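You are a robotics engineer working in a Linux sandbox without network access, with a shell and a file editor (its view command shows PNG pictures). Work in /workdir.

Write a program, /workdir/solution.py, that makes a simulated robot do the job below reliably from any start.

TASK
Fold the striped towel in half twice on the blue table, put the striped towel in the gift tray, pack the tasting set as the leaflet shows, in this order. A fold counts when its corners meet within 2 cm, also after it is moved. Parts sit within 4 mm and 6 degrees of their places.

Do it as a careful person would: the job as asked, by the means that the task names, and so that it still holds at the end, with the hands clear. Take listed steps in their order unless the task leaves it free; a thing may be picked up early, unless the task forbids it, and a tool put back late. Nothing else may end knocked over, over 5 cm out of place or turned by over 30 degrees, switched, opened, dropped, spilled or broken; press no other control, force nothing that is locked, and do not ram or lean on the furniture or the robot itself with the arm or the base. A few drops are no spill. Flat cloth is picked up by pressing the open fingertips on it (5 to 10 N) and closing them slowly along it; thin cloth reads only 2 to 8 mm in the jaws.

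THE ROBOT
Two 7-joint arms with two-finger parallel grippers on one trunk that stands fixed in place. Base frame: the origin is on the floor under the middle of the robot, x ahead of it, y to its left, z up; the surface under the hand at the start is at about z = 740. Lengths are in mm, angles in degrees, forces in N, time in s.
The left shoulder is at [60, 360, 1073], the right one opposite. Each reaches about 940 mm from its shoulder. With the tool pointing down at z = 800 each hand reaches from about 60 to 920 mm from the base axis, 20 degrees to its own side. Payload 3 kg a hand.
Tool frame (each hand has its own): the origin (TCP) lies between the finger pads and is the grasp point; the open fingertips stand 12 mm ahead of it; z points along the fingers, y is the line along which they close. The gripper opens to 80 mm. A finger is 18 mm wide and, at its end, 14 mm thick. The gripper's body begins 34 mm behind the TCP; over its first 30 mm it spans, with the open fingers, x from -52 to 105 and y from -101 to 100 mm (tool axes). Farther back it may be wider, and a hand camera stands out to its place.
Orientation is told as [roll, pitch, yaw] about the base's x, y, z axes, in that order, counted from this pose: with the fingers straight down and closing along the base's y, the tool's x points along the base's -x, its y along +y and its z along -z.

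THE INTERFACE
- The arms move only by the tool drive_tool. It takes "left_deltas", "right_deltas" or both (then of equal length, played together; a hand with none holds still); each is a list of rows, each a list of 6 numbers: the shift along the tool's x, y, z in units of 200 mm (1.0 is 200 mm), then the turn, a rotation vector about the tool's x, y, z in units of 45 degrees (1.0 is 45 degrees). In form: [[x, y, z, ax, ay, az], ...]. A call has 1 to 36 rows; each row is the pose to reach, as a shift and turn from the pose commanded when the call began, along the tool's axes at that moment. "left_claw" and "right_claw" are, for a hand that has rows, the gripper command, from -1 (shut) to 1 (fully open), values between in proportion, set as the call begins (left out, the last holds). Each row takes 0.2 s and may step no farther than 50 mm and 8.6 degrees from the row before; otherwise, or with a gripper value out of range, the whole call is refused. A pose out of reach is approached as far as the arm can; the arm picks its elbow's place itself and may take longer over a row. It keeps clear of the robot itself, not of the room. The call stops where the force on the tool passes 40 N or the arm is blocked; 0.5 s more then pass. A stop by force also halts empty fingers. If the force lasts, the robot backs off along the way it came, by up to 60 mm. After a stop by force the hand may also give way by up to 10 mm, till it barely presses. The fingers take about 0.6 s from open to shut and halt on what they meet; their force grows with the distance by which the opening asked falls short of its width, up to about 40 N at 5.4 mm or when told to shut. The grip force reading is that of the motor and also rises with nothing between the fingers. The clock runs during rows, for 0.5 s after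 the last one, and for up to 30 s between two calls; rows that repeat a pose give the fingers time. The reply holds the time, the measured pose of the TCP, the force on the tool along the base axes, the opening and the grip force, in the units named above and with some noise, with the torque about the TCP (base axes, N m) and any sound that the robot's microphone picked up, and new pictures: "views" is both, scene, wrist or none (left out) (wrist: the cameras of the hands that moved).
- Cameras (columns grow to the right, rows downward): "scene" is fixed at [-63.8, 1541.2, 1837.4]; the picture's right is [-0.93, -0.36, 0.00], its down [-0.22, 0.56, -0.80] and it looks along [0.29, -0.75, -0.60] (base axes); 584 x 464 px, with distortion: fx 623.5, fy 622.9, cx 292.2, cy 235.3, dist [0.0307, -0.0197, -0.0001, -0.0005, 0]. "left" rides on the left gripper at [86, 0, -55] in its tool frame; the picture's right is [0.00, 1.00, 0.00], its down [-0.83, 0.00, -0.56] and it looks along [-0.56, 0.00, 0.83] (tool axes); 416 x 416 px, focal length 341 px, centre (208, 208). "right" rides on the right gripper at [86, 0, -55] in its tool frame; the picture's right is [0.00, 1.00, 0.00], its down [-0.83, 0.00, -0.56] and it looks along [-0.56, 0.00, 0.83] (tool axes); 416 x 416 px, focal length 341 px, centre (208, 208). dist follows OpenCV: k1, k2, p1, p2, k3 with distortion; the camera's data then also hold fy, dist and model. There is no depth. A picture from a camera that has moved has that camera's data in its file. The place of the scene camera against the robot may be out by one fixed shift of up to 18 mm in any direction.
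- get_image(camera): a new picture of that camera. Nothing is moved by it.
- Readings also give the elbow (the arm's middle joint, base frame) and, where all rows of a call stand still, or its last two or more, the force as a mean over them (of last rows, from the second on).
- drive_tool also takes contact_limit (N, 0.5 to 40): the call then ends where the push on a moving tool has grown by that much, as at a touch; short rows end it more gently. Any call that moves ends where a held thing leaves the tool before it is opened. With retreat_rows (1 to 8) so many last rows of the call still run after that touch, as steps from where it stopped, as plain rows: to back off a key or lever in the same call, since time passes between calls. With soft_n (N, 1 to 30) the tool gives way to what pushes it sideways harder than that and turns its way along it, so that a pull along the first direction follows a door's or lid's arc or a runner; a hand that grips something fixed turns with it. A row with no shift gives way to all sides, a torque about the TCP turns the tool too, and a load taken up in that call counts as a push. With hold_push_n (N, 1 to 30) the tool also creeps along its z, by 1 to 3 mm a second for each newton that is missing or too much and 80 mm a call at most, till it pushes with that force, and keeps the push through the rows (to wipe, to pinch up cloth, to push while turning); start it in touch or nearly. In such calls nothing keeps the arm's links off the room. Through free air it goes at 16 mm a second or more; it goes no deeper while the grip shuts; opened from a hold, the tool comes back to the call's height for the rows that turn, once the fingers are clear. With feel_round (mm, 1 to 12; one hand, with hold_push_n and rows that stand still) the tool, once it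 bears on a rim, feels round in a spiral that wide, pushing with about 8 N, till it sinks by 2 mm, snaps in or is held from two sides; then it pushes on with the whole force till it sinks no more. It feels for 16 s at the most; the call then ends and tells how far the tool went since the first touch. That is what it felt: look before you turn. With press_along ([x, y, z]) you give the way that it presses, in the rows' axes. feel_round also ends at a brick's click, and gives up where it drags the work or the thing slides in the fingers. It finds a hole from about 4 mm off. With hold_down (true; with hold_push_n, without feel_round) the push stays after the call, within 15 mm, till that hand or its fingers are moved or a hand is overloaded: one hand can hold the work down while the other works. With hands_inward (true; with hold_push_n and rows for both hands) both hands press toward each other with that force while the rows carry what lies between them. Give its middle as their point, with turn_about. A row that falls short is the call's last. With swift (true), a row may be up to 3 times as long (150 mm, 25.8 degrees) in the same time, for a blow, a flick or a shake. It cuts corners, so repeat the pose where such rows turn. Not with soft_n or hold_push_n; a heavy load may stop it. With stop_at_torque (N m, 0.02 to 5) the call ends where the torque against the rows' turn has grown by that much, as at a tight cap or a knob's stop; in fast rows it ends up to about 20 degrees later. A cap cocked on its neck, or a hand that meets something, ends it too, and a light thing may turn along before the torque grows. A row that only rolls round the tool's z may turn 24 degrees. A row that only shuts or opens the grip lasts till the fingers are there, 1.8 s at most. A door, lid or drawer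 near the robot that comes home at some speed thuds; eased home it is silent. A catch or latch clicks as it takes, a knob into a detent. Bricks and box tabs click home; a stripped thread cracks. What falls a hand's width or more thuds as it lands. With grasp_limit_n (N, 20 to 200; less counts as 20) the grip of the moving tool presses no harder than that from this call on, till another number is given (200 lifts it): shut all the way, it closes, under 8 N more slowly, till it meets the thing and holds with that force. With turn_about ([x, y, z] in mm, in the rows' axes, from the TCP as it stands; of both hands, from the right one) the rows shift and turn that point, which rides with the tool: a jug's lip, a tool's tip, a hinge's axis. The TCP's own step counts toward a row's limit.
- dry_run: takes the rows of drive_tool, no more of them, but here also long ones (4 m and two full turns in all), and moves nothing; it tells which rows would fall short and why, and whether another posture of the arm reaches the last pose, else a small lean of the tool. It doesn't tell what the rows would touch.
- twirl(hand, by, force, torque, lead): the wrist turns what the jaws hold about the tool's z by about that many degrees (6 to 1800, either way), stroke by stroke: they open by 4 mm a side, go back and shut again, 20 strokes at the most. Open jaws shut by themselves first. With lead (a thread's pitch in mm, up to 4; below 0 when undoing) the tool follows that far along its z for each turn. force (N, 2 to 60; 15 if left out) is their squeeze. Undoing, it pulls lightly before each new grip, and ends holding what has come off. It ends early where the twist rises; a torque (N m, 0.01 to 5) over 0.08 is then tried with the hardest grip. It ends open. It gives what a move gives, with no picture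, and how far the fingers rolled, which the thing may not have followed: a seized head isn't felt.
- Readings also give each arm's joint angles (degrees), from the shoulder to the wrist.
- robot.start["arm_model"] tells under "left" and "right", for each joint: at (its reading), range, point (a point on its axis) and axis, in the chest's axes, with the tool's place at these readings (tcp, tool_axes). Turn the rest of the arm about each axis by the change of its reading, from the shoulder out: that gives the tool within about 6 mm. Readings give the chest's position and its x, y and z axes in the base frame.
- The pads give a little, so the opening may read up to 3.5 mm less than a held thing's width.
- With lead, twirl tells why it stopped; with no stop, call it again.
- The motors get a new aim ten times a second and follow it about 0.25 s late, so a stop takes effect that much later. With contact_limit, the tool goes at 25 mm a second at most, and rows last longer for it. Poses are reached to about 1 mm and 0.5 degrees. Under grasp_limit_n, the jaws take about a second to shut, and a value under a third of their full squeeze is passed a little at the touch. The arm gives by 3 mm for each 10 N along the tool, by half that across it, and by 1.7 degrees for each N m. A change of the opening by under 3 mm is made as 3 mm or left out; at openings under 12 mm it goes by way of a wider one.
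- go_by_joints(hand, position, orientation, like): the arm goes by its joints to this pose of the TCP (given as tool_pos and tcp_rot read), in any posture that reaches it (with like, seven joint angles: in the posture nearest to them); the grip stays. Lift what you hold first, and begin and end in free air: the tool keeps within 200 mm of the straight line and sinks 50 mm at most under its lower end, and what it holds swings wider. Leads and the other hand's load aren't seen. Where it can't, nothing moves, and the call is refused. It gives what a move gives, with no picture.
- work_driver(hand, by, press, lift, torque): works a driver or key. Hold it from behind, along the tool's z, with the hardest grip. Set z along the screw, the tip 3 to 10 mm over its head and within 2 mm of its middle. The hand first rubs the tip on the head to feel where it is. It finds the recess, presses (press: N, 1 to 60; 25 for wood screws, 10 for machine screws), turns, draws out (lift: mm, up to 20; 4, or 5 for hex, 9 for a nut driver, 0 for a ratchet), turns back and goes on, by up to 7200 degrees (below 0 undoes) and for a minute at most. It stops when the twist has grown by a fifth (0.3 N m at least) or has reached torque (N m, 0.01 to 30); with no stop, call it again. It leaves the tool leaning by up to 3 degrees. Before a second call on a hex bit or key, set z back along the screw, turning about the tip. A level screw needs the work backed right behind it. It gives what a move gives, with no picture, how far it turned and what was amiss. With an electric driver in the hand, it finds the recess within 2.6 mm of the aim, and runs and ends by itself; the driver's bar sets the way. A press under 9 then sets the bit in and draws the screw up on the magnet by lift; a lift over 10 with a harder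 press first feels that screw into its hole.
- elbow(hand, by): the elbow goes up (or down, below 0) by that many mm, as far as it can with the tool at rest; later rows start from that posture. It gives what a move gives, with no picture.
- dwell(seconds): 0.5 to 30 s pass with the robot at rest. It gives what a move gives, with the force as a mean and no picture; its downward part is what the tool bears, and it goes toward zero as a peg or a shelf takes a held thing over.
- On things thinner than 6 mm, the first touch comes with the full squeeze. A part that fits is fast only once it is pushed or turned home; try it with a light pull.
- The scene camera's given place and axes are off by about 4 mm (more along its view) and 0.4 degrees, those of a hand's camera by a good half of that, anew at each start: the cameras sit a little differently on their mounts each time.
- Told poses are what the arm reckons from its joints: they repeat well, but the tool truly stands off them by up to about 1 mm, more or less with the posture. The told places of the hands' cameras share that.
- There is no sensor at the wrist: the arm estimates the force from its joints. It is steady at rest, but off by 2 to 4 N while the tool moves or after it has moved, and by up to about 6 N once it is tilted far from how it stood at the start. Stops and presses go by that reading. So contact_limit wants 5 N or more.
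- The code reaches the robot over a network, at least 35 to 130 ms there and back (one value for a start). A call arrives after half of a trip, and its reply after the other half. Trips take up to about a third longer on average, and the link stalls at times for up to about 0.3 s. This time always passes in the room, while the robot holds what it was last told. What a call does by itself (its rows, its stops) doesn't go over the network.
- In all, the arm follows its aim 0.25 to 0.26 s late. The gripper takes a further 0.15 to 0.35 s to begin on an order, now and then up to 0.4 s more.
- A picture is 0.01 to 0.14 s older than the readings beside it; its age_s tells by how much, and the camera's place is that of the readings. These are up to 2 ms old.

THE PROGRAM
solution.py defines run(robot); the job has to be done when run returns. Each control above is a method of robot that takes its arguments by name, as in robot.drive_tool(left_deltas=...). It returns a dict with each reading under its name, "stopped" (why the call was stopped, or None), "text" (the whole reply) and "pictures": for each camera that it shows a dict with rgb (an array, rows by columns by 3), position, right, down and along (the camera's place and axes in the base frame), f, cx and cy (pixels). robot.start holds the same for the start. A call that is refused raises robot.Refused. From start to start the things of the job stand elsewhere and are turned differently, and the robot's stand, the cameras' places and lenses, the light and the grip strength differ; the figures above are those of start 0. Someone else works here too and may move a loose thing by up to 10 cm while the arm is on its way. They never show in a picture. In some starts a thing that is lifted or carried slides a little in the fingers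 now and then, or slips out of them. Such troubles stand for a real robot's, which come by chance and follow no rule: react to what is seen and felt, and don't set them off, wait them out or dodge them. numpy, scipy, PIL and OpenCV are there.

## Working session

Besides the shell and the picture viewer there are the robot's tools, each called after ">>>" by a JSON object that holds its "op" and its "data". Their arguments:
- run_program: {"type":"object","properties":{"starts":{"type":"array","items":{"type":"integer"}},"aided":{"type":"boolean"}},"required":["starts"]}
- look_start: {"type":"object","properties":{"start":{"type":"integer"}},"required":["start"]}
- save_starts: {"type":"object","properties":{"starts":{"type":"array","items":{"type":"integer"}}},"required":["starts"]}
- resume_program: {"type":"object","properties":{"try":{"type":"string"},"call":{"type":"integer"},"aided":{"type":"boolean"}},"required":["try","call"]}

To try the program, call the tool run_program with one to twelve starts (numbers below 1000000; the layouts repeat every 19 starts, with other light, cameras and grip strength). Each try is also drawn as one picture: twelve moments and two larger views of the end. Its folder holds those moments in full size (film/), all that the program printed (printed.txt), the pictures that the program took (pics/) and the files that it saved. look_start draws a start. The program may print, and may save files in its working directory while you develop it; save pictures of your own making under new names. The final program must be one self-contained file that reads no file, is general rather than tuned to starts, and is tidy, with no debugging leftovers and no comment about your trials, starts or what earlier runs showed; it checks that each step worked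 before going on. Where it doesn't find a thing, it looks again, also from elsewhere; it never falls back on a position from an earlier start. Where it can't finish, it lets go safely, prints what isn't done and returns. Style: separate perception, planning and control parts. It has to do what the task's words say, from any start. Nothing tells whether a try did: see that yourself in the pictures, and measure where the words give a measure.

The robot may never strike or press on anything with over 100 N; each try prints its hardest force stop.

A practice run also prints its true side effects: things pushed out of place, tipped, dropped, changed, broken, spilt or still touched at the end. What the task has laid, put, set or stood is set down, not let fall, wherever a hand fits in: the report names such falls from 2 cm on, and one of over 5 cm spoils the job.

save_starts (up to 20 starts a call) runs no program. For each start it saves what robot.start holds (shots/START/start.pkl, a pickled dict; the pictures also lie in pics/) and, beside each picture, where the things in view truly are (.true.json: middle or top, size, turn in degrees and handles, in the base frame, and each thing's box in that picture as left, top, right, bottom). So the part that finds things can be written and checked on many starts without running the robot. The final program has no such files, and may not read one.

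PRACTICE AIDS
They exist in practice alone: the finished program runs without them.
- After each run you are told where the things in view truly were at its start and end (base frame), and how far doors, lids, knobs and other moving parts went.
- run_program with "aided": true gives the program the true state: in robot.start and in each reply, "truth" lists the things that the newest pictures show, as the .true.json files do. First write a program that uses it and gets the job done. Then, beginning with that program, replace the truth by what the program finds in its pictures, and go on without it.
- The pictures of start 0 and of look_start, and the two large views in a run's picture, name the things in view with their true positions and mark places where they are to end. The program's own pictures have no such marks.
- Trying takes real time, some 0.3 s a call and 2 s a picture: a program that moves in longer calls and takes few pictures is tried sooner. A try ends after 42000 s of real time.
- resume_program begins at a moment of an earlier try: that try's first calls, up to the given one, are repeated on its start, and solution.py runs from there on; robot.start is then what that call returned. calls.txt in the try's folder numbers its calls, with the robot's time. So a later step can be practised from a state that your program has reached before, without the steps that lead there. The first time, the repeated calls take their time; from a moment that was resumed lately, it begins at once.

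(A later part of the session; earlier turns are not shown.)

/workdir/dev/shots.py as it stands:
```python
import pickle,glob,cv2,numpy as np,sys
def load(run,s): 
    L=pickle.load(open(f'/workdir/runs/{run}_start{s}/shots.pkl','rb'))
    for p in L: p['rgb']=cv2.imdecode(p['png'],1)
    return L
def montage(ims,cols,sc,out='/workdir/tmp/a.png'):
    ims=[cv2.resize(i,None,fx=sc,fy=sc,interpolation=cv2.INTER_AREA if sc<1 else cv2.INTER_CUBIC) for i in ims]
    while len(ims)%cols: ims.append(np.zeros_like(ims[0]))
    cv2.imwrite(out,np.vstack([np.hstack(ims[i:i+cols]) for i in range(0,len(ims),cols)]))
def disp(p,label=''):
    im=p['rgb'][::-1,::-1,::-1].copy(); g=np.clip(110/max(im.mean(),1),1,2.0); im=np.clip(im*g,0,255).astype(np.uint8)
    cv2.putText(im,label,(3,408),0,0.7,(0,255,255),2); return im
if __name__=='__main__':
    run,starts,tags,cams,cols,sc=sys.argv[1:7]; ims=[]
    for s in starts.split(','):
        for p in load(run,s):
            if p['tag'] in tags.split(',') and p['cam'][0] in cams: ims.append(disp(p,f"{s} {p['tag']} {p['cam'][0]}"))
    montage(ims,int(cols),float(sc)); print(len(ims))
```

```bash
cd /workdir; cat src/h_plan.py src/i_rig.py
```

```text
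# ======================================================================================
# Planning
# ======================================================================================

# ---------------------------------------------------------------- poses, reach and room

CLUTTER_HEIGHT, TRAY_HEIGHT = 280.0, 24.0
FEASIBLE = 40.0  # the highest cost of a pose that can still be taken


def shifted(pose, shift):
    return pose[0] + shift, pose[1]


def backed(pose, distance):
    """The pose drawn back along the fingers."""
    return shifted(pose, -distance * pose[1][:, 2])


def look_pose(target, distance, yaw, pitch):
    """The pose from which the hand's camera has a point in the middle of its picture."""
    rotation = attitude(yaw, pitch)
    return target - rotation @ (CAMERA_AT + distance * CAMERA_ALONG), rotation


def wrist_angles(hand, pose):
    """The tool's twist from the line to its shoulder, its pitch and its roll."""
    roll, pitch, yaw = Rotation.from_matrix(pose[1] @ attitude(0)).as_euler("xyz", degrees=True)
    return np.array([wrap(yaw - bearing(pose[0][:2] - SHOULDER[hand]), 45), pitch, roll])


def strain(hand, pose):
    """How far a pose lies outside the arm's easy reach."""
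    wrist = backed(pose, 212)[0]
    radius = apart(wrist, SHOULDER[hand])
    stretch = max(325 - radius, np.hypot(radius - 88, wrist[2] - 1073) - 690, 0)
    return stretch + 2 * max(abs(wrist_angles(hand, pose)[0] - 45) - 150, 0)


def overreach(hand, places):
    """How far places lie too deep in the other arm's half."""
    return np.maximum(-SIDE[hand] * places[..., 1] - 150, 0)


def lattice(xs, ys, z):
    return np.stack(np.meshgrid(xs, ys, [z]), -1).reshape(-1, 3)


def hand_points(opening):
    """Points on the underside of the hand's body, camera and fingers, in the tool's axes."""
    across = opening / 2 + np.array([0, 14, 26])
    return np.concatenate([lattice([-26, 0, 26], np.linspace(-101, 101, 9), -36),
                           lattice([-52], [-16, 16], -33), lattice([65, 85, 105], [-14, 14], -42),
                           lattice([-11, 11], [-across[2], across[2]], -15),
                           lattice([-9, 9], np.r_[-across[:2], across[:2]], 12)])


def placed(points, pose):
    return pose[0] + points @ pose[1].T


def obstacles(scene, points, but_at=None):
    """For the tray and each part: the level distances of points from it, and the z of its top."""
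    parts = [(apart(points, centre(part)) - PART_RADIUS, top(part)) for part in scene.parts(but_at)]
    return [(scene.tray.outside(points), TABLE + TRAY_HEIGHT), *parts]


def clutter_gap(scene, points):
    return np.maximum(scene.from_clutter(points), points[..., 2] - TABLE - CLUTTER_HEIGHT).min(-1)


def cost(scene, hand, poses, opening, but_at=None):
    """How near the worst of some poses comes to other things and to the end of the arm's reach."""
    def of(pose):
        points = placed(hand_points(opening), pose)
        gaps = [np.maximum(distances, points[:, 2] - height).min() for distances, height in obstacles(scene, points, but_at)]
        shares = [strain(hand, pose) / 20, 1 - clutter_gap(scene, points) / 20, *(1 - np.array(gaps) / 11)]
        return FEASIBLE * (np.clip(shares, 0, None) ** 2).sum()

    return max(map(of, poses))


def route(scene, hand, start, goal, points, lowest):
    """Poses that carry the points from start to goal, round the shoulder and the clutter and low over the rest."""
    first, last = wrist_angles(hand, start), wrist_angles(hand, goal)
    inmost = min(350, apart(start[0], SHOULDER[hand]), apart(goal[0], SHOULDER[hand]))

    def level(bulge, early, late):
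        pieces = max((apart(start[0], goal[0]) + bulge) / 35, np.abs(last - first).max() / 6.5 / (late - early))
        for t in np.linspace(0, 1, int(pieces) + 2):
            position = (1 - t) * start[0] + t * goal[0] - X * bulge * np.sin(np.pi * t)
            outward = position[:2] - SHOULDER[hand]
            position[:2] = SHOULDER[hand] + outward * max(1, inmost / norm(outward))
            twist, pitch, roll = first + (last - first) * np.clip((t - early) / (late - early), 0, 1)
            yield position, attitude(bearing(outward) + twist, pitch, roll)

    def effort(poses):
        gaps = clutter_gap(scene, np.array([placed(points, pose) for pose in poses]))
        return len(poses) + ((30 - gaps).clip(0) ** 2).sum() / 15

    def rise(pose):
        under = placed(points, pose)
        floor = np.max([np.where(distances < 15, height, TABLE) for distances, height in obstacles(scene, under)], 0)
        return max((floor + 18 - under[:, 2]).max(), TABLE + lowest - pose[0][2])

    poses = min((list(level(bulge, *spell)) for bulge in (0, 70, 140) for spell in ((0, 1), (0, 0.5), (0.5, 1))), key=effort)
    needed = np.array([pose[0][2] + rise(pose) for pose in poses])
    needed[[0, -1]] = np.maximum(needed[[0, -1]], (start[0][2], goal[0][2]))
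    slope = max(22, abs(goal[0][2] - start[0][2]) / len(poses))
    steps = np.abs(np.subtract.outer(np.arange(len(poses)), np.arange(len(poses))))
    heights = (needed - slope * (steps - 1).clip(0)).max(1)
    return [(np.r_[position[:2], height], rotation) for (position, rotation), height in zip(poses, heights)] + [goal]


def rest_pose(hand, aside, height=260.0):
    """A relaxed pose, some way out to the hand's own side."""
    place = np.array([400.0, SIDE[hand] * max(aside, 400.0)])
    return above(place, height), attitude(bearing(place - SHOULDER[hand]))


def survey_poses(table, towel_y):
    """Pairs of poses from which the table is seen from different sides."""
    return [{hand: look_pose(above((table.edge + ahead, towel_y + SIDE[hand] * aside), 0), 560, SIDE[hand] * yaw, 8)
             for hand in HANDS} for ahead, aside, yaw in ((390, 400, 45), (260, 300, -45))]


def close_poses(place):
    """A pair of poses from which the towel is seen from both sides."""
    return {hand: look_pose(above(place + (30, SIDE[hand] * 120), 0), 420, -SIDE[hand] * 20, 12) for hand in HANDS}


def watch_pose(scene, hand, target, distance, twist):
    """The easiest pose, near a given twist, from which a point is seen."""
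    outward = bearing(target[:2] - SHOULDER[hand])
    poses = [look_pose(target, distance, outward + twist + more, pitch) for pitch in (12, 22, 0, 34, -12, 46) for more in (0, 40, 90)]
    return min(poses, key=lambda pose: cost(scene, hand, [pose], 64))


# ---------------------------------------------------------------- handling the parts

Option = namedtuple("Option", "cost hand yaw pitch")
TWISTS, LEANS = range(-100, 200, 10), (0, -12, 12, -24, 24, 35)
HOVER = 80.0  # the tool's height over a part from which that is measured


def opening_for(name):
    return max(KINDS[name].width + 14, 40)


def grip_pose(name, foot, option):
    """The pose in which the jaws hold an upright part."""
    return foot + Z * (KINDS[name].grip + 9 * abs(np.sin(np.radians(option.pitch)))), attitude(option.yaw, option.pitch)


def hover_pose(name, foot, option, height=HOVER):
    return backed(grip_pose(name, foot, option), tallness(name) - KINDS[name].grip + height)


def aim_pose(name, place, option):
    """The pose from which both a part in the jaws and its seat are in view."""
    pose = grip_pose(name, above(place, SEATS[name].entry + 62), option)
    return shifted(pose, -36 * pose[1][:, 0])


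def table_option(scene, hand, name, foot, pitches=LEANS):
    """The best way to take a part off the table or to set it down there."""
    def rated(twist, pitch):
        option = Option(0, hand, bearing(foot[:2] - SHOULDER[hand]) + twist, pitch)
        crowding = cost(scene, hand, [grip_pose(name, foot, option), hover_pose(name, foot, option)], opening_for(name), foot)
        return option._replace(cost=crowding + 0.4 * abs(pitch) + 0.02 * abs(twist - 20) + overreach(hand, foot))

    return min(rated(twist, pitch) for twist in TWISTS for pitch in pitches)


def seat_option(scene, hand, name):
    """The best way to put a part in its seat."""
    def rated(twist, pitch):
        option = Option(0, hand, bearing(place - SHOULDER[hand]) + twist, pitch)
        home = grip_pose(name, above(place, seat.home), option)
        crowding = cost(scene, hand, [home, shifted(home, Z * 70), aim_pose(name, place, option)], opening_for(name) - 4, place)
        return option._replace(cost=crowding + abs(pitch) + 0.05 * abs(wrap(option.yaw - scene.tray.row, 0, 180)) + 0.02 * abs(twist - 20))

    seat = SEATS[name]
    place = scene.tray.hole(seat.hole)
    return min(rated(twist, pitch) for twist in TWISTS for pitch in LEANS[:3])


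def free_spot(scene, name, near, hands, least_y=-np.inf):
    """A place for a part, as near to another as may be, that some hands reach; and what it lacks."""
    table, places = scene.table, MAP[::6, ::6].reshape(-1, 3)
    x, y = places[:, 0], places[:, 1]
    lacks = [table.edge + 70 - x, table.right + 60 - y, y - table.left + 60, least_y - y,
             140 - scene.from_clutter(places), 110 - scene.tray.outside(places)]
    lacks += [np.abs(apart(places, SHOULDER[hand]) - 540) - 180 for hand in hands]
    lacks += [overreach(hand, places - SIDE[hand] * Y * 30) for hand in hands]
    lacks += [110 - apart(places, centre(part)) for part in scene.parts() if part.name != name]
    lack = np.clip(lacks, 0, None).sum(0)
    best = np.argmin(apart(places, near) + 20 * lack)
    return places[best], lack[best]


def relocation(scene, name, hands=(), least_y=-np.inf):
    """How to take a part, and where to stand it so that some hands reach it."""
    foot, plans = scene.loose[name].foot, []
    for hand in HANDS:
        option = table_option(scene, hand, name, foot)
        spot, lack = free_spot(scene, name, foot, {hand, *hands}, least_y)
        plans.append((option.cost + lack, option, spot))
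    return min(plans, key=lambda plan: plan[0])[1:]


def in_tool(part, pose):
    return part._replace(foot=(part.foot - pose[0]) @ pose[1], axes=pose[1].T @ part.axes)


def in_base(part, pose):
    return part._replace(foot=placed(part.foot, pose), axes=pose[1] @ part.axes)


def setting_pose(held, pose, foot):
    """The pose, turned as little as may be from another, that stands the part in the jaws upright on a point."""
    tilt = np.cross(pose[1] @ held.axes[:, 2], Z)
    rotation = Rotation.from_rotvec(tilt / np.sinc(np.arcsin(norm(tilt)) / np.pi)).as_matrix() @ pose[1]
    return foot - rotation @ held.foot, rotation


# ---------------------------------------------------------------- folding the towel

STRIP_WIDTH, PACKAGE_DEPTH = TOWEL_WIDTH / 2, TOWEL_DEPTH / 2
PINCH_INSET, STRIP_SETBACK, OVERHANG = 8.0, 35.0, 18.0
PAGE_YAW = {"left": -90.0, "right": 90.0}


def strip_middle(towel):
    """The y at which the towel is folded: near where it lies, and where both hands get at the table's edge."""
    return float(np.clip(towel[:, 1].mean() - 10, -25, 30))


def folding_limit(scene):
    """The x and y up to which folding needs the table clear."""
    far, left = scene.towel.max(0)
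    return np.array([max(scene.table.edge + 440, far + 100), max(strip_middle(scene.towel) + 215, left + 35)])


def first_fold(scene):
    """Both hands pinch the middle line, lift the towel till its halves hang together, and lay it down sideways.

    Gives for each hand the pinch, the path that hangs the towel and the path that lays it.
    """
    near, far = scene.towel[:2].mean(0), scene.towel[2:].mean(0)
    yaw = bearing(far - near)
    inward, left = heading(yaw) * PINCH_INSET, heading(yaw + 90) * 1.5
    pinches = {"right": above(near, 0) + inward + left, "left": above(far, 0) - inward + left}
    landing = above((scene.table.edge + STRIP_SETBACK + PINCH_INSET, strip_middle(scene.towel) - STRIP_WIDTH / 2), 0)
    ends = {"right": landing, "left": landing + X * apart(*pinches.values())}

    def awkwardness(lean):
        poses = [(pinches["left"] + Z * 12, attitude(yaw, lean)), (ends["left"] + Z * 19, attitude(0, lean))]
        return max(strain("left", pose) ** 2 / 10 - min(clutter_gap(scene, placed(hand_points(42), pose)), 0) for pose in poses) - lean

    lean = min(range(0, -24, -4), key=awkwardness)
    leans = {"left": lean, "right": lean if strain("right", (landing, attitude(0, lean))) == 0 else 0}
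    plan, width = {}, STRIP_WIDTH
    for hand in HANDS:
        pinch = (pinches[hand], attitude(yaw, leans[hand]))
        path = [(ends[hand] + (0, back, height), attitude(0, leans[hand])) for back, height in
                ((width + 67, width + 25), (width + 52, width + 8), (width - 30, width - 14), (52, 72), (18, 35), (0, 19))]
        plan[hand] = pinch, [shifted(pinch, Z * 72), shifted(pinch, Z * (width + 27)), path[0]], path[1:]
    return plan


def page_pose(hand, x, y, height, lean):
    """A pose with the jaws closing along x, their tips leaning forward."""
    return above((x, y), height), turn(Y, -lean) @ attitude(PAGE_YAW[hand])


def fingertip_pose(hand, x, y, height, lean, opening):
    """The page pose that brings the lower fingertip to a place."""
    position, rotation = page_pose(hand, x, y, height, lean)
    return position + turn(Y, -lean) @ (opening / 2, 0, 12), rotation


def second_fold(table, strip):
    """Both hands scoop up the end that overhangs the table's edge and turn it over like a page.

    Gives for each hand the fingertip's path, the poses in which the jaws close to each opening, and the page's path.
    """
    edge, far = table.edge, strip[2:, 0].mean()
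    crease, drift = far - PACKAGE_DEPTH, strip[3, 1] - strip[0, 1] + 2
    plan = {}
    for hand, y in (("left", strip[0, 1] - 22), ("right", strip[0, 1] - 171)):
        scoop = [fingertip_pose(hand, edge + x, y, height, lean, 80) for x, height, lean in
                 ((-26, 100, 18), (-26, 25, 18), (-20, -18, 18), (-8, -18, 18), (0, 0, 26), (6, 14, 32))]
        closing = {opening: fingertip_pose(hand, edge + x, y, height, 32, opening) for opening, x, height in
                   ((50, 10, 22), (24, 13, 28), (0, 15, 32))}
        page = [page_pose(hand, x, y + share * drift, height, lean) for x, share, height, lean in
                ((edge + 40, 0.3, 80, 20), (crease - 30, 0.6, 135, 8), (crease + 20, 1, 150, 0),
                 (crease + 72, 1, 120, -13), (far - 30, 1, 70, -22), (far - 3, 1, 28, -22))]
        plan[hand] = scoop, closing, page
    return plan


def page_retreat(hand, pose):
    """The path on which the opened jaws leave the laid page."""
    x, y, height = pose[0] - Z * TABLE
    return [page_pose(hand, x + ahead, y, height + up, lean) for ahead, up, lean in ((22, 4, -22), (24, 40, -11), (-40, 150, 0))]


def trail(start, facing, controls):
    """A pinch pulled along a cubic curve: its places, the way the towel then points, and how slantwise it is pulled."""
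    t = np.linspace(0, 1, 41)[:, None]
    places = (1 - t) ** 3 * start + 3 * t * (1 - t) * ((1 - t) * controls[0] + t * controls[1]) + t ** 3 * controls[2]
    facings, slants = [facing], []
    for step in np.diff(places, axis=0):
        slants.append(np.radians(wrap(bearing(step) - facings[-1])))
        facings.append(facings[-1] + np.degrees(slants[-1] - 2 * np.arctan(np.tan(slants[-1] / 2) * np.exp(-norm(step) / 130))))
    return places[1:], np.array(facings[1:]), np.array(slants)


def drag_to_tray(scene, package):
    """The right hand pinches the closed corner and draws the folded towel, which trails it, into the compartment.

    Gives the pinch and the path.
    """
    start, facing, edge = package[1] + (22, 16), -127.0, scene.table.edge
    final = wrap(scene.tray.row + facing, -90, 180)
    ends = [scene.tray.compartment() + reach * heading(final)[:2] for reach in (95, 88, 81)]
    end = min(ends, key=lambda place: cost(scene, "right", [(above(place, 60), attitude(final + 180, 12))], 36) // 10)

    def badness(values):
        places, facings, slants = trail(start, facing, [values[:2], values[2:], end])
        lengths, radii = apart(places, np.vstack([start, places[:-1]])), apart(places, SHOULDER["right"])
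        x, middle = places[:, 0], places[:, 0] - 100 * heading(facings)[:, 0]
        excess = [315 - radii, radii - 780, edge + 40 - x, edge + 100 - middle,
                  x - max(end[0], edge + 340), middle - max(end[0] + 100, edge + 310)]
        return (facings[-1] - final) ** 2 + lengths @ (0.02 + 0.1 * slants ** 4) + (np.clip(excess, 0, None) ** 2).mean(1).sum()

    guesses = [np.r_[start + 100 * heading(outset)[:2], end - 150 * heading(final)[:2]] for outset in (facing, -60)]
    fits = [minimize(badness, guess, method="Nelder-Mead", options={"maxfev": 400, "xatol": 2, "fatol": 0.2}) for guess in guesses]
    values = min(fits, key=lambda fit: fit.fun).x
    places, facings, _ = trail(start, facing, [values[:2], values[2:], end])
    gone = np.cumsum(apart(places, np.vstack([start, places[:-1]])))
    left = gone[-1] - gone
    heights, leans = np.minimum(np.minimum(25 + 0.8 * gone, 70), 40 + 0.5 * left), 12 * (1 - left / 150).clip(0)
    path = [(above(place, height), attitude(angle + 180, lean)) for place, height, angle, lean in zip(places, heights, facings, leans)]
    return (above(start, 3), attitude(facing + 180)), path[1::2] + [shifted(path[-1], -Z * 16)]


# ======================================================================================
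# Control
# ======================================================================================

def rotation_vector(start, end):
    return Rotation.from_matrix(start.T @ end).as_rotvec()


def rows_along(paths, step, spin):
    """Poses that lead the hands through their paths together, at most a step and a spin apart."""
    count = max(map(len, paths.values()))
    paths = {hand: path + path[-1:] * (count - len(path)) for hand, path in paths.items()}
    rows = {hand: [] for hand in paths}
    for k in range(count - 1):
        legs = {hand: (path[k + 1][0] - path[k][0], rotation_vector(path[k][1], path[k + 1][1])) for hand, path in paths.items()}
        pieces = int(np.ceil(max(max(norm(shift) / step, np.degrees(norm(swing)) / spin, 1) for shift, swing in legs.values())))
        for hand, (shift, swing) in legs.items():
            position, rotation = paths[hand][k]
            rows[hand] += [(position + t * shift, rotation @ Rotation.from_rotvec(t * swing).as_matrix())
                           for t in np.arange(1, pieces + 1) / pieces]
    return rows


class Rig:
    """The two hands and their cameras."""

    def __init__(self, robot):
        self.robot, self.readings = robot, robot.start
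        self.cameras = {hand: Camera() for hand in HANDS}

    def pose(self, hand):
        roll, pitch, yaw = self.readings[hand + "_tcp_rot"]
        return np.array(self.readings[hand + "_tool_pos"], float), attitude(yaw, pitch, roll)

    def gap(self, hand):
        return self.readings[hand + "_finger_gap"]

    def play(self, rows, jaws=None, **options):
        """One call of the robot, with the jaws' opening in mm; tells why it was stopped, if it was."""
        for hand, poses in rows.items():
            position, rotation = self.pose(hand)
            options[hand + "_deltas"] = [np.r_[(p - position) @ rotation / 200, rotation_vector(rotation, r) * 4 / np.pi].tolist()
                                         for p, r in poses]
            if jaws is not None:
                options[hand + "_claw"] = float(jaws / 40 - 1)
        self.readings = self.robot.drive_tool(**options)
        return self.readings["stopped"]

    def stay(self, hands, rows=1, **options):
        return self.play({hand: [self.pose(hand)] * rows for hand in hands}, **options)

    def move(self, paths, step=45.0, spin=7.5, **options):
        """Moves hands along paths; tells whether the touch that was felt for came."""
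        rows = rows_along({hand: [self.pose(hand), *path] for hand, path in paths.items()}, step, spin)
        for first in range(0, max(map(len, rows.values())), 36):
            batch = {hand: poses[first:first + 36] for hand, poses in rows.items()}
            stopped = self.play(batch, **options)
            if stopped and "as much as was asked" in stopped:
                return True
            if stopped:
                raise Trouble(stopped.split(";")[0])
            if "short by" in self.readings["text"] and any(norm(self.pose(hand)[0] - batch[hand][-1][0]) > 8 for hand in batch):
                raise Trouble("a pose is out of reach")
        return False

    def shift(self, hands, *shifts, **options):
        """Moves hands through places given from where they are."""
        return self.move({hand: [shifted(self.pose(hand), shift) for shift in shifts] for hand in hands}, **options)

    def feel(self, hand, pose, step=4.0):
        """Goes slowly toward a pose; tells whether something was met."""
        return self.move({hand: [pose]}, step, contact_limit=6)

    def look(self, *hands):
        self.stay(hands, views="wrist")
        return [self.cameras[hand].view(self.readings["pictures"][hand], self.pose(hand), self.gap(hand)) for hand in hands]

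    def press_on_cloth(self, hand, pose, opening, push, **options):
        """Sets the open fingertips on the cloth that lies at a pose."""
        self.move({hand: [shifted(pose, Z * 17)]}, 12, jaws=opening)
        self.stay([hand], 5, hold_push_n=push, **options)

    def pinch(self, hand, pose, opening):
        """Gathers the cloth that lies at a pose, a little below the hand, between the fingertips."""
        for push in (6, 8, 10):
            self.press_on_cloth(hand, pose, opening, push)
            if self.stay([hand], jaws=0, grasp_limit_n=30, hold_push_n=push):
                self.stay([hand], 2, jaws=0, grasp_limit_n=30)
            if self.gap(hand) > 1.5:
                return
            self.move({hand: [self.pose(hand)] * 3 + [shifted(pose, Z * 45)]}, jaws=opening)
        raise Trouble("the towel could not be pinched")

    def is_contorted(self, hand):
        """Whether the elbow has drifted far from the upright plane of the arm."""
        return np.abs(self.readings[hand + "_joint angles"][2:5:2]).max() > 25

    def straighten(self, hand):
        """Brings the arm back to its plain posture, with the tool where it is."""
        _, shoulder, _, elbow, _, wrist, _ = self.readings[hand + "_joint angles"]
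        pose = self.pose(hand)
        like = [bearing(pose[0][:2] - SHOULDER[hand]), -abs(shoulder), 0, elbow, 0, wrist, -wrist_angles(hand, pose)[0]]
        self.readings = self.robot.go_by_joints(hand=hand, position=pose[0].tolist(),
                                                orientation=list(self.readings[hand + "_tcp_rot"]), like=[*map(float, like)])
```

```bash
cd /workdir; cat src/j_job.py; cat dev/wrap.py dev/build.sh dev/x_snag.py
```

```text
# ======================================================================================
# The job
# ======================================================================================

class Worker:
    """Gets the hands about the table and finds out what is on it."""

    def __init__(self, robot):
        self.rig, self.scene, self.held = Rig(robot), None, {}

    def way(self, hand, goal):
        points, lowest = hand_points(70), 110
        if hand in self.held:
            part = self.held[hand]
            points, lowest = np.vstack([points, part.foot + ring(PART_RADIUS, 0, 45)[0] @ part.axes.T]), 0
        return route(self.scene, hand, self.rig.pose(hand), goal, points, lowest)

    def go(self, goals, **options):
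        self.rig.move({hand: self.way(hand, goal) for hand, goal in goals.items()}, **options)

    def rest(self, hand, aside=0.0):
        """Takes an empty hand out of the way."""
        contorted = self.rig.is_contorted(hand)
        self.go({hand: rest_pose(hand, aside, 340 if contorted else 240)})
        if contorted:
            self.rig.straighten(hand)

    def travel(self, hand, goal, **options):
        """Takes one hand anywhere; the other makes room first."""
        if self.rig.is_contorted(hand) and hand not in self.held:
            self.rest(hand)
        other, way = OTHER[hand], self.way(hand, goal)
        aside = max(SIDE[other] * position[1] for position, _ in way) + 330
        if SIDE[other] * self.rig.pose(other)[0][1] < aside:
            self.rest(other, aside + 25)
        self.rig.move({hand: way}, **options)

    def look_from(self, poses):
        """Views from a pair of poses that are high enough to be reached in a straight line."""
        self.rig.move({hand: [pose] for hand, pose in poses.items()}, jaws=64)
        return self.rig.look(*HANDS)

    def survey(self):
        views = []
        for ahead, aside in ((520, 295), (650, 200), (600, 450)):
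            views += self.look_from({hand: look_pose(above((ahead, SIDE[hand] * aside), 0), 600, 0, 26) for hand in HANDS})
            table = find_table(views)
            towel = table and find_cloth(views, table, 2)
            if towel is not None:
                break
        else:
            raise Trouble("the table and the towel were not found")
        for poses in survey_poses(table, strip_middle(towel)):
            views += self.look_from(poses)
        table, tray = find_table(views), find_tray(views)
        if tray is None:
            views += self.look_from(survey_poses(table, strip_middle(towel) - 150)[0])
            tray = find_tray(views)
        if tray is None:
            raise Trouble("the tray was not found")
        self.scene = Scene(views, table, tray, towel)
        self.scene.loose = self.scene.find_parts(views)

    def watch(self, target, distance, twists):
        """Views of a point, from several sides, by the nearer hand."""
        hand, views = min(HANDS, key=lambda each: apart(target, SHOULDER[each])), []
        for twist in twists:
            self.travel(hand, watch_pose(self.scene, hand, target, distance, twist), jaws=64)
            views += self.rig.look(hand)
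        return views

    def find(self, name, near=None):
        """Where a loose part is; if that is not known, it is looked for near a place, then all over the table."""
        scene = self.scene
        places = [] if near is None else [near]
        places += [(scene.table.edge + ahead, y) for y, ahead in ((350, 180), (350, 450), (0, 250), (-400, 250))]
        for place in places:
            if name not in scene.loose:
                scene.update(scene.find_parts(self.watch(above(place, 20), 450, (-25, 45))))
        if name not in scene.loose:
            raise Trouble(f"the {name} was not found")
        return scene.loose[name]


class Packer(Worker):
    """Handles the parts of the tasting set."""

    NUDGES = ((0, 0), (0, 0), (0.9, 0), (-0.9, 0), (0, 0.9), (0, -0.9))

    def confirm(self, hand, part):
        """The exact place of a part below the hand, if it is still about there."""
        view, = self.rig.look(hand)
        rough = best_match([view], [paint_likeness(view)], part, 15, 3.0)
        exact = measure_standing(view, rough)
        if rough.score < 0.25 or exact.score < 0.5:
            raise Trouble(f"the {part.name} is not where it should be")
        return exact

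    def pick(self, name, option):
        rig, hand = self.rig, option.hand
        self.travel(hand, hover_pose(name, self.scene.loose[name].foot, option), jaws=opening_for(name))
        part = self.confirm(hand, self.scene.loose.pop(name))
        rig.move({hand: [hover_pose(name, part.foot, option, 24)]}, 30)
        part = self.confirm(hand, part)
        pose = grip_pose(name, part.foot, option)
        rig.move({hand: [hover_pose(name, part.foot, option, 18)]})
        if rig.feel(hand, pose, 5) and norm(rig.pose(hand)[0] - pose[0]) > 4:
            raise Trouble(f"the fingers met something at the {name}")
        rig.stay([hand], jaws=0, grasp_limit_n=25)
        if abs(rig.gap(hand) - KINDS[name].width + 1) > 3.5:
            raise Trouble(f"the jaws missed the {name}")
        held = in_tool(part, rig.pose(hand))
        self.held[hand] = held._replace(foot=held.foot - Y * (held.foot + held.axes[:, 2] * KINDS[name].grip)[1])

    def measure_grip(self, hand, view):
        """Checks how the part sits in the jaws."""
        held = self.held[hand]
        if self.rig.gap(hand) < KINDS[held.name].width - 6:
            raise Trouble(f"the {held.name} has slipped out")
        part = measure_held(view, in_base(held, view.tool))
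        self.held[hand] = in_tool(part, view.tool)
        return self.held[hand]

    def release(self, hand, rise):
        name = self.held.pop(hand).name
        self.rig.stay([hand], jaws=KINDS[name].width + 10)
        self.rig.move({hand: [backed(self.rig.pose(hand), rise)]}, 25)

    def set_down(self, hand, spot):
        rig, name = self.rig, self.held[hand].name
        option = table_option(self.scene, hand, name, spot, [wrist_angles(hand, rig.pose(hand))[1]])
        self.travel(hand, grip_pose(name, spot + Z * 22, option))
        held = self.measure_grip(hand, *rig.look(hand))
        rig.feel(hand, setting_pose(held, rig.pose(hand), spot - Z * 5))
        self.scene.loose[name] = upright(name, in_base(held, rig.pose(hand)).foot)
        self.release(hand, 50)

    def insert(self, option):
        """Lowers the part in the jaws into its seat, aiming anew whenever it catches; gives the seat's place."""
        rig, scene, hand = self.rig, self.scene, option.hand
        name = self.held[hand].name
        seat = SEATS[name]
        for nudge in self.NUDGES:
            self.travel(hand, aim_pose(name, scene.tray.hole(seat.hole), option))
            view, = rig.look(hand)
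            held, target = self.measure_grip(hand, view), measure_seat(view, scene, name)
            if target.support < 0.5:
                raise Trouble(f"the seat of the {name} is not where it should be")
            scene.move_tray(target.values - scene.tray.hole(seat.hole))
            over = setting_pose(held, view.tool, above(target.values, seat.entry + 4) + view.tool[1][:, :2] @ nudge)
            rig.move({hand: [shifted(over, Z * 56), over]}, 30)
            rig.move({hand: [over]})
            rig.feel(hand, shifted(over, Z * (seat.home - seat.entry - 8)), 2.5)
            height = in_base(held, rig.pose(hand)).foot[2] - TABLE
            if height < 0.6 * seat.home + 0.4 * seat.entry:
                return target.values
        raise Trouble(f"the {name} does not go in")

    def press_home(self, hand, name, place):
        """Presses a caddy's lid down with the fingertips till it snaps on."""
        rig = self.rig
        home = (above(place, SEATS[name].home + tallness(name) + 12), rig.pose(hand)[1])
        rig.move({hand: [shifted(home, Z * 16)] * 3}, jaws=20)
        rig.feel(hand, shifted(home, -Z * 3))
        if rig.pose(hand)[0][2] > home[0][2] + 5:
            raise Trouble(f"the {name} lies askew")
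        for push in (12, 30):
            rig.stay([hand], 8, hold_push_n=push)
            if "snap" in rig.readings["text"]:
                break
        rig.shift([hand], Z * 30)

    def pack(self, name):
        """Packs a part, or else brings it within reach of the hand that can."""
        scene, foot = self.scene, self.scene.loose[name].foot
        seatings = sorted(seat_option(scene, hand, name) for hand in HANDS)
        for seating in seatings:
            grip = table_option(scene, seating.hand, name, foot, [seating.pitch])
            if grip.cost < FEASIBLE / 2 and seating.cost < seatings[0].cost + FEASIBLE / 2:
                break
        else:
            grip, spot = relocation(scene, name, [seatings[0].hand])
            self.pick(name, grip)
            return self.set_down(grip.hand, spot)
        self.pick(name, grip)
        place = self.insert(seating)
        self.release(grip.hand, 30)
        if SEATS[name].base and "caddy" in SEATS[name].base:
            self.press_home(grip.hand, name, place)
        self.travel(grip.hand, aim_pose(name, place, seating), jaws=64)
        part = measure_standing(*self.rig.look(grip.hand), upright(name, place, SEATS[name].home))
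        if part.score < 0.5 or apart(part.foot, place) > 5:
            raise Trouble(f"the {name} is not in its seat")
        scene.packed[name] = part

    def free_hands(self):
        """Sets down whatever is still in the jaws and lifts the open hands."""
        for hand in HANDS:
            if hand in self.held and self.rig.gap(hand) > 8:
                place = self.rig.pose(hand)[0]
                try:
                    self.set_down(hand, free_spot(self.scene, self.held[hand].name, place, [hand])[0])
                except Trouble:
                    pass
            self.held.pop(hand, None)
            if self.rig.pose(hand)[0][2] < TABLE + 150:
                self.rig.stay([hand], jaws=70)
                self.rig.move({hand: [backed(self.rig.pose(hand), 60)]}, 25)

    def keep_at(self, name, step, done):
        """Takes a step with a part, finding it again after any trouble, till the aim is reached."""
        near = None
        for _ in range(7):
            part = self.find(name, near)
            if done(part):
                return
            try:
                step(name)
                if name in self.scene.packed:
                    return
            except Trouble as trouble:
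                print(f"Trying again: {trouble}.")
                near = min((self.rig.pose(hand)[0] for hand in HANDS), key=lambda position: position[2])
                self.free_hands()
        raise Trouble(f"the {name} could not be handled")

    def pack_set(self):
        for name in SEATS:
            self.keep_at(name, self.pack, lambda part: False)


class Folder(Packer):
    """Handles the towel."""

    def move_aside(self, name):
        """Takes a part out of the way of the folding; the other hand holds the towel down if the part touches it."""
        rig, scene = self.rig, self.scene
        part, (grip, spot) = scene.loose[name], relocation(scene, name, least_y=folding_limit(scene)[1] + 15)
        self.pick(name, grip)
        if scene.touches_towel(part):
            other = OTHER[grip.hand]
            anchor = (above(scene.towel.mean(0) + (-30, SIDE[other] * 110), 0), attitude(0))
            away = heading(bearing(part.foot - anchor[0]))
            self.go({other: shifted(anchor, Z * 45)}, jaws=50)
            rig.press_on_cloth(other, anchor, 50, 9, hold_down=True)
            rig.shift([grip.hand], Z * 8, 18 * away + Z * 12, 22 * away + Z * 85, 70 * away + Z * 85, step=12)
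            rig.shift([other], Z * 80)
        self.set_down(grip.hand, spot)

    def clear_for_folding(self):
        far, left = folding_limit(self.scene)
        for name in SEATS:
            self.keep_at(name, self.move_aside, lambda part: part.foot[0] > far or part.foot[1] > left)

    def measure_towel(self, place, height, depth, width, slack):
        """The corners of the towel, which should lie near a place and be of a certain size."""
        scene = self.scene
        for _ in range(2):
            self.go(close_poses(place), jaws=64)
            views = self.rig.look(*HANDS)
            scene.table = measure_edge(views, scene.table)
            corners = find_cloth(views, scene.table, height)
            if corners is not None and np.abs(np.subtract(sides(corners), (depth, width))).max() < slack:
                scene.towel = corners
                return corners
            place = place + (40, 0) if corners is None else corners.mean(0)
        raise Trouble("the towel does not lie as it should")

    def fold_once(self):
        rig, scene = self.rig, self.scene
        self.measure_towel(scene.towel.mean(0), 2, TOWEL_DEPTH, TOWEL_WIDTH, 25)
        plan = first_fold(scene)
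        rig.shift(["left"], Y * 120, jaws=42)
        for hand in HANDS[::-1]:
            self.go({hand: shifted(plan[hand][0], Z * 45)}, jaws=42)
            rig.pinch(hand, plan[hand][0], 42)
        rig.move({hand: hang + hang[-1:] * 3 for hand, (_, hang, _) in plan.items()}, 25)
        rig.move({hand: lay for hand, (_, _, lay) in plan.items()}, 20)
        rig.stay(HANDS, jaws=40)
        rig.shift(HANDS, (0, -8, 20), Z * 170, step=25)
        middle = np.mean([lay[-1][0][:2] for _, _, lay in plan.values()], 0) + (0, STRIP_WIDTH / 2)
        rig.shift(["left"], (-60, 240, 60))
        self.measure_towel(middle, 4, TOWEL_DEPTH, STRIP_WIDTH, 25)

    def draw_to_edge(self):
        """Slides the strip till its near end overhangs the table's edge."""
        rig, scene = self.rig, self.scene
        for _ in range(3):
            near, far = scene.towel[:2].mean(0), scene.towel[2:].mean(0)
            shift = scene.table.edge - OVERHANG + TOWEL_DEPTH - far[0]
            if abs(shift) < 7:
                return
            pose = (above(near + (44, 0), 1), attitude(0))
            self.go({"left": shifted(close_poses(scene.towel.mean(0))["left"], Y * 120), "right": shifted(pose, Z * 34)}, jaws=50)
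            rig.press_on_cloth("right", pose, 50, 5)
            rig.shift(["right"], X * shift, X * shift, step=6, hold_push_n=5)
            rig.shift(["right"], Z * 60, step=25)
            self.measure_towel(scene.towel.mean(0) + (shift, 0), 4, TOWEL_DEPTH - OVERHANG, STRIP_WIDTH, 30)
        raise Trouble("the towel could not be drawn to the table's edge")

    def fold_again(self):
        rig, scene = self.rig, self.scene
        self.draw_to_edge()
        plan = second_fold(scene.table, scene.towel)
        rig.move({hand: [shifted(scoop[0], (70, SIDE[hand] * 30, 50))] for hand, (scoop, _, _) in plan.items()}, jaws=80)
        rig.move({hand: scoop[:2] for hand, (scoop, _, _) in plan.items()}, 25)
        rig.move({hand: scoop[2:3] for hand, (scoop, _, _) in plan.items()}, 12)
        rig.move({hand: scoop[3:] for hand, (scoop, _, _) in plan.items()}, 6, 3)
        for opening in plan["left"][1]:
            rig.move({hand: [rig.pose(hand), closing[opening]] for hand, (_, closing, _) in plan.items()}, 9, jaws=opening)
        if min(map(rig.gap, HANDS)) < 1:
            raise Trouble("the towel's end was missed")
        for stage, step in ((slice(3), 20), (slice(3, 5), 15), (slice(5, 6), 12)):
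            rig.move({hand: page[stage] for hand, (_, _, page) in plan.items()}, step)
        rig.stay(HANDS, jaws=24)
        rig.move({hand: page_retreat(hand, rig.pose(hand)) for hand in HANDS}, 15)
        rig.move({hand: [shifted(rig.pose(hand), (0, SIDE[hand] * 70, 60))] for hand in HANDS})
        self.measure_towel(scene.towel[2:].mean(0) - (PACKAGE_DEPTH / 2, 0), 8, PACKAGE_DEPTH, STRIP_WIDTH, 30)

    def lay_in_tray(self):
        rig, scene = self.rig, self.scene
        pinch, path = drag_to_tray(scene, scene.towel)
        self.travel("right", shifted(pinch, Z * 42), jaws=50)
        rig.pinch("right", pinch, 50)
        rig.move({"right": path}, 25)
        rig.stay(["right"], jaws=36)
        rig.shift(["right"], Z * 120)
        views = self.watch(above(scene.tray.middle / 4 + scene.tray.compartment() * 3 / 4, 15), 430, [30])
        scene.tray = find_tray(views) or scene.tray
        if share_in_tray(views, scene.table, scene.tray) < 0.9:
            raise Trouble("the towel does not lie within the tray")


def run(robot):
    worker = Folder(robot)
    steps = [("look at the table", worker.survey), ("make room for folding", worker.clear_for_folding),
             ("fold the towel", worker.fold_once), ("fold it again", worker.fold_again),
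             ("put the towel in the tray", worker.lay_in_tray), ("pack the tasting set", worker.pack_set)]
    try:
        while steps:
            steps[0][1]()
            steps.pop(0)
    except (Trouble, robot.Refused) as trouble:
        print(f"Stopped: {trouble}. Not done: {', '.join(what for what, _ in steps)}.")
    if worker.scene:
        worker.free_hands()
        for hand in HANDS:
            worker.go({hand: rest_pose(hand, 0)})


# ---- development logging
import pickle as _pk, inspect as _in, time as _t, traceback as _tb, builtins as _b
_LOG=open('log.txt','w'); _S=dict(rig=None,shots=[],truth=None,calls=0)
np.set_printoptions(precision=1,suppress=True,linewidth=250,legacy='1.25')
def log(*a):
    r=_S['rig']; _LOG.write('%5.1f #%d '%(r.readings['time'] if r else 0,_S['calls'])+' '.join(str(x) for x in a)+'\n'); _LOG.flush()
def print(*a): log('PRINT',*a); _b.print('t%.0f'%_S['rig'].readings['time'],*a)
def _things():
    t=_S['truth']; return (t['things'] if isinstance(t,dict) else t) or []
def _stack(): return [f.function for f in _in.stack(0)[2:] if f.function not in('w','run','_run','<lambda>','<module>','<dictcomp>','<listcomp>') and not f.function.startswith('_')][:6]
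def _fmt(x):
    if isinstance(x,Part): return '%s %s tilt %.1f sc %.2f'%(x.name,x.foot-Z*TABLE*(x.foot[2]>500),np.degrees(np.arccos(min(1,abs(x.axes[2,2])))),x.score)
    if isinstance(x,Option): return '(%s yaw %.0f pitch %.0f cost %.0f)'%(x.hand,x.yaw,x.pitch,x.cost)
    if isinstance(x,Fit): return '%s sup %.2f'%(x.values,x.support)
    if isinstance(x,dict): return '; '.join(_fmt(v) for v in x.values())
    if isinstance(x,np.ndarray): return str(x.round(1).tolist())
    if isinstance(x,(View,Scene,list,Worker)) or callable(x): return ''
    return str(x)
def _near(p):
    L=[o for o in _things() if 'centre' in o and 'size' in o and o['size'][0]<60]
    if not L: return ''
    o=min(L,key=lambda o:norm(np.array(o['centre'])-centre(p))); return 'TRUE %s d%s tilt %s'%(o['name'],(np.array(o['centre'])-centre(p)).round(1).tolist(),o['tilt'])
def _towel():
    for o in _things():
        if o['name']=='striped towel' and 'own_corners' in o:
            c=np.array(o['own_corners']); return 'TRUE %s pairs %.0f %.0f all %.0f'%(c.astype(int).tolist(),norm(c[0]-c[1]),norm(c[2]-c[3]),max(norm(p-q) for p in c for q in c))
    return ''
def _wrap(owner,name,after=None,before=False):
    f=globals()[name] if owner is None else getattr(owner,name)
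    def w(*a,**k):
        if before: log('>',name,*[t for t in map(_fmt,a) if t])
        t0=_t.process_time(); r=f(*a,**k)
        if after: log(' ',name,after(r,*a),'(%.1fs)'%(_t.process_time()-t0) if _t.process_time()-t0>1 else '')
        return r
    if owner is None: globals()[name]=w
    else: setattr(owner,name,w)
_play=Rig.play
def _newplay(s,rows,jaws=None,**o):
    r=_play(s,rows,jaws,**o); R=s.readings; _S['calls']+=1
    if R.get('truth') is not None: _S['truth']=R['truth']
    extra=[l[:170] for l in R['text'].split('\n') if 'short by' in l or 'heard' in l]
    if (r and 'as much as' not in r) or extra: log('  !',(r or '')[:90],extra,[(R[h+'_tool_pos'],[int(a) for a in R[h+'_joint angles']]) for h in rows],_stack()[:4])
    if any(f in _stack() for f in('fold_again','lay_in_tray')) and not any(f in _stack() for f in('measure_towel','draw_to_edge','travel')): log('  .',_towel(),[(np.array(R[h+'_tool_pos'])-Z*TABLE).round().tolist() for h in rows])
    for c,p in R['pictures'].items():
        _S['shots'].append(dict({k:v for k,v in p.items() if k!='rgb'},png=cv2.imencode('.png',p['rgb'])[1],tag='/'.join(_stack()[2:5]),cam=c,truth=R.get('truth'),tcp=s.pose(c),gap=s.gap(c),call=_S['calls'],time=R['time'],held=dict((h,tuple(v)) for h,v in _S['w'].held.items()),joints=R[c+'_joint angles']))
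    if R['pictures'] and len(_S['shots'])%6==0: _pk.dump(_S['shots'],open('shots.pkl','wb'))
    return r
Rig.play=_newplay
_J=lambda s,h:[int(a) for a in s.readings[h+'_joint angles']]
def _str(r,s,h): _S['calls']+=1; return (h,_J(s,h))
_wrap(Rig,'straighten',_str)
_wrap(Rig,'pinch',lambda r,s,h,*a:(h,s.gap(h),_J(s,h)))
_wrap(Rig,'feel',lambda r,s,h,p,*a:'%s z %.1f off %s F %s j35 %s'%(r,s.pose(h)[0][2]-TABLE,_fmt(s.pose(h)[0]-p[0]),s.readings[h+'_wrist_force'],_J(s,h)[2:5:2]))
_wrap(None,'find_cloth',lambda r,*a:r is not None and '%s sides %s %s'%(_fmt(r),np.array(sides(r)),_towel()))
_wrap(None,'find_tray',lambda r,*a:r)
_wrap(None,'share_in_tray',lambda r,*a:'%.2f %s'%(r,_towel()))
_wrap(None,'measure_seat',lambda r,*a:_fmt(r))
_wrap(None,'measure_held',lambda r,v,p:'%s moved %s %s'%(_fmt(r),_fmt((r.foot-p.foot)@v.tool[1]),_near(r)))
_wrap(None,'measure_standing',lambda r,v,p:_fmt(r)+' '+_near(r)) if 0 else None
_wrap(Scene,'find_parts',lambda r,*a:'; '.join('%s %s %.2f'%(n,p.foot[:2].round().astype(int),p.score) for n,p in r.items()))
_wrap(Packer,'confirm',lambda r,s,h,p:'%s moved %.1f %s'%(_fmt(r),apart(r.foot,p.foot),_near(r)))
for _n in 'pick set_down insert free_hands'.split(): _wrap(Packer,_n,before=True)
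for _n in 'fold_once fold_again lay_in_tray'.split(): _wrap(Folder,_n,before=True)
_wrap(Packer,'pack',lambda r,s,n:_fmt(s.scene.packed[n])+' '+_near(s.scene.packed[n]) if n in s.scene.packed else '')
_wrap(Worker,'survey',lambda r,s:(s.scene.table,[np.median(c.mounts,0) for c in s.rig.cameras.values()],[len(c.mounts) for c in s.rig.cameras.values()]))
_init=Worker.__init__
def _newinit(s,robot): _init(s,robot); _S['rig']=s.rig; _S['w']=s
Worker.__init__=_newinit
_run=run
def run(robot):
    try: _run(robot)
    except Exception: log(_tb.format_exc()); raise
    finally: log('END'); _pk.dump(_S['shots'],open('shots.pkl','wb'))
#!/bin/bash
# build.sh [extra files...]  -> solution.py ; "final" builds without logging
cd /workdir
if [ "$1" = final ]; then cat src/[a-z]_*.py > solution.py; else cat src/[a-z]_*.py dev/wrap.py "$@" > solution.py; fi
python3 -m pyflakes solution.py 2>/dev/null | grep -v "redefinition\|imported but" ; python3 -c "import ast;ast.parse(open('/workdir/solution.py').read())" && wc -l solution.py
def _run(robot):
    w=Folder(robot); rig=w.rig
    anchor=(above((475,-178),0),attitude(0)); away=heading(bearing(np.array([648,157])-anchor[0][:2]))
    rig.move({'right':[shifted(anchor,Z*200),shifted(anchor,Z*45)]},jaws=50)
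    rig.press_on_cloth('right',anchor,50,9,hold_down=True)
    rig.look('left','right')
    def note(t): log(t,_towel()[:110],rig.readings['left_wrist_force'],rig.readings['right_wrist_force'],rig.pose('left')[0])
    note('held')
    rig.shift(['left'],Z*1.5,away*65+Z*1.5,step=5); note('pull')
    rig.shift(['left'],Z*100,(40,200,100),(40,263,5),(40,263,-1),step=15)
    rig.stay(['left'],jaws=64); rig.shift(['left'],Z*100); rig.shift(['right'],Z*100); note('free')
    w.look_from(close_poses(np.array([505,-68.]))); note('seen')
```

```bash
cd /workdir; cat dev/cloth.py dev/lib.py dev/ed.py; ls dev; python3 dev/cloth.py 023 024
```

```text
import re,sys,glob,ast,numpy as np
np.set_printoptions(precision=0,suppress=True,linewidth=200,legacy='1.25')
def corners(l):
    m=re.search(r'TRUE (\[\[.*?\]\])',l); return np.array(ast.literal_eval(m.group(1)),float) if m else None
for run in sys.argv[1:]:
  for f in sorted(glob.glob(f'/workdir/runs/{run}_start*/log.txt'),key=lambda f:int(re.search(r'start(\d+)',f).group(1))):
    L=open(f).read().split('\n'); s=re.search(r'start(\d+)',f).group(1)
    i=[k for k,l in enumerate(L) if '> lay_in_tray' in l]; j=[k for k,l in enumerate(L) if 'share_in_tray' in l]
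    if not i or not j: continue
    a=corners([l for l in L[:i[0]] if 'find_cloth' in l][-1]); b=corners(L[j[-1]])
    pin=[l for l in L[i[0]:j[-1]] if 'pinch (' in l]; gap=[re.search(r"', ([\d.]+)",p).group(1) for p in pin]
    tray=[l for l in L if 'find_tray' in l][0]; row=float(re.search(r'row=([-\d.]+)',tray).group(1))
    final=(row-127+90+90)%180-90-90; rot=np.radians(final+127); R=np.array([[np.cos(rot),-np.sin(rot)],[np.sin(rot),np.cos(rot)]])
    d=lambda c:max(np.linalg.norm(p-q) for p in c for q in c)
    if b is None or a is None: continue
    print(run,s,'before',(a-a[2])[[0,1,3],:2].astype(int).tolist(),'all %.0f'%d(a),'| gap',gap,'turn %.0f'%np.degrees(rot),'after',((b-b[2])[[0,1,3],:2]@R).round().astype(int).tolist(),'all %.0f'%d(b))
import sys,glob,re,os; sys.path.insert(0,'/workdir/dev')
from util import truth,layout,get,start
from shots import load,montage,disp
from col import T,allruns
for f in sorted(glob.glob('/workdir/src/[a-z]_*.py')): exec(compile(open(f).read(),f,'exec'))
np.set_printoptions(precision=2,suppress=True,linewidth=200)
import pickle
try: MOUNTS=pickle.load(open('/workdir/tmp/mounts.pkl','rb'))
except Exception: MOUNTS={}
def views(run,s,raw=False):
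    L=load(run,s); bal={}; out=[]
    for p in L:
        if p['cam'] not in HANDS: continue
        if p['cam'] not in bal: bal[p['cam']]=table_balance(View(p,p['tcp'],p['gap']))
        v=View(p,p['tcp'],p['gap'],np.zeros(3) if raw else MOUNTS.get((s,p['cam']),np.zeros(3)),bal[p['cam']]); v.tag=p['tag']; v.cam=p['cam']; v.truth=T(p) if p['truth'] else None; out.append(v)
    return out
def runsof(r): return sorted(int(re.search(r'start(\d+)',f).group(1)) for f in glob.glob(f'/workdir/runs/{r}_start*/shots.pkl'))
def named(t):
    o={}
    for n,k in(('tasting cup','cup'),('cup infuser','infuser'),('cup lid','cup lid')):
        for q in get(t,n): o[k]=q
    for n,k in(('tea caddy','caddy'),('caddy lid','lid')):
        q=get(t,n)
        if len(q)==2: o['green '+k],o['red '+k]=q
    return o
def show(v,marks=(),label='',k=1):
    im=np.clip(v.image[...,::-1]*330,0,255).astype(np.uint8); im=cv2.resize(im,None,fx=k,fy=k)
    for pts,col in marks:
        for u in (np.reshape(pts,(-1,2))+.5)*k:
            if np.all(np.abs(u)<5000): cv2.circle(im,(int(u[0]),int(u[1])),1,col,-1)
    im=im[::-1,::-1].copy(); cv2.putText(im,label,(3,410*k),0,.6*k,(0,255,255),2); return im
def dviews(run,s):
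    cams={h:Camera() for h in HANDS}; out=[]
    for p in load(run,s):
        v=cams[p['cam']].view(p,p['tcp'],p['gap']); v.p=p; v.truth=T(p) if p['truth'] else None; out.append(v)
    return out
def truepart(v,c): return min([o for o in v.truth if 'centre' in o and 'size' in o and o['size'][0]<60],key=lambda o:norm(np.array(o['centre'])-c))
def sub(f,a,b):
    f='/workdir/'+f; s=open(f).read(); assert s.count(a)>=1,(f,a); open(f,'w').write(s.replace(a,b))
def cut(f,a,b,new):
    f='/workdir/'+f; s=open(f).read(); i=s.index(a); j=s.index(b,i) if b else len(s); open(f,'w').write(s[:i]+new+s[j:])
base0.py
base1.py
build.sh
c1.py
c2.py
c3.py
c4.py
c5.py
c6.py
c7.py
cloth.py
col.py
e1.py
e10.py
e11.py
e12.py
e13.py
e14.py
e15.py
e16.py
e2.py
e3.py
e4.py
e5.py
e6.py
e7.py
e8.py
e9.py
ed.py
keys.py
keys_gen.py
lib.py
logs.sh
map.py
mont.py
p1.py
rect.py
shots.py
sum20.py
t1.py
t10.py
t11.py
t12.py
t13.py
t14.py
t15.py
t16.py
t2.py
t3.py
t4.py
t5.py
t6.py
t7.py
t8.py
t9.py
util.py
wrap.py
x_hand.py
x_snag.py
x_survey.py
023 0 before [[-3, 4], [-14, 7], [-1, 4]] all 18 | gap ['4.6'] turn 102 after [[-3, -1], [-18, 0], [-1, 0]] all 20
023 1 before [[-6, 4], [-16, 7], [-1, 4]] all 19 | gap ['4.3'] turn 96 after [[-7, 1], [-21, 2], [-1, 0]] all 22
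023 3 before [[1, 4], [-4, 3], [0, 3]] all 10 | gap ['6.4'] turn 73 after [[0, 2], [-9, 1], [1, 0]] all 12
023 13 before [[-1, 5], [-12, 10], [0, 5]] all 20 | gap ['5.0'] turn 69 after [[-1, 3], [-14, 3], [0, 1]] all 16
024 0 before [[1, -1], [-7, 2], [0, 3]] all 12 | gap ['3.2'] turn 102 after [[1, -3], [-9, -4], [0, 0]] all 13
024 2 before [[9, 4], [5, 3], [0, 3]] all 11 | gap ['4.2'] turn 83 after [[5, -21], [-3, -24], [1, -2]] all 25
024 5 before [[2, 0], [-5, 1], [0, 3]] all 12 | gap ['4.2'] turn 13 after [[2, -7], [-8, -7], [1, -1]] all 13
024 7 before [[1, 0], [-7, 3], [0, 3]] all 13 | gap ['4.4'] turn -3 after [[0, -6], [-11, -6], [0, -1]] all 15
024 8 before [[1, 0], [-8, 2], [-1, 3]] all 11 | gap ['4.8'] turn -19 after [[1, -6], [-11, -7], [0, 0]] all 15
024 9 before [[2, 0], [-7, 2], [-1, 3]] all 11 | gap ['4.3'] turn 93 after [[4, -10], [-7, -13], [2, -7]] all 16
024 10 before [[1, 1], [-7, 2], [-1, 3]] all 12 | gap ['4.0'] turn 117 after [[3, -4], [-8, -7], [1, 0]] all 13
024 12 before [[3, -2], [-4, -1], [-1, 3]] all 9 | gap ['3.5'] turn 3 after [[2, -4], [-9, -4], [0, -1]] all 12
024 15 before [[2, 0], [-7, 2], [0, 3]] all 10 | gap ['5.0'] turn 101 after [[1, -5], [-9, -5], [0, -1]] all 13
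```

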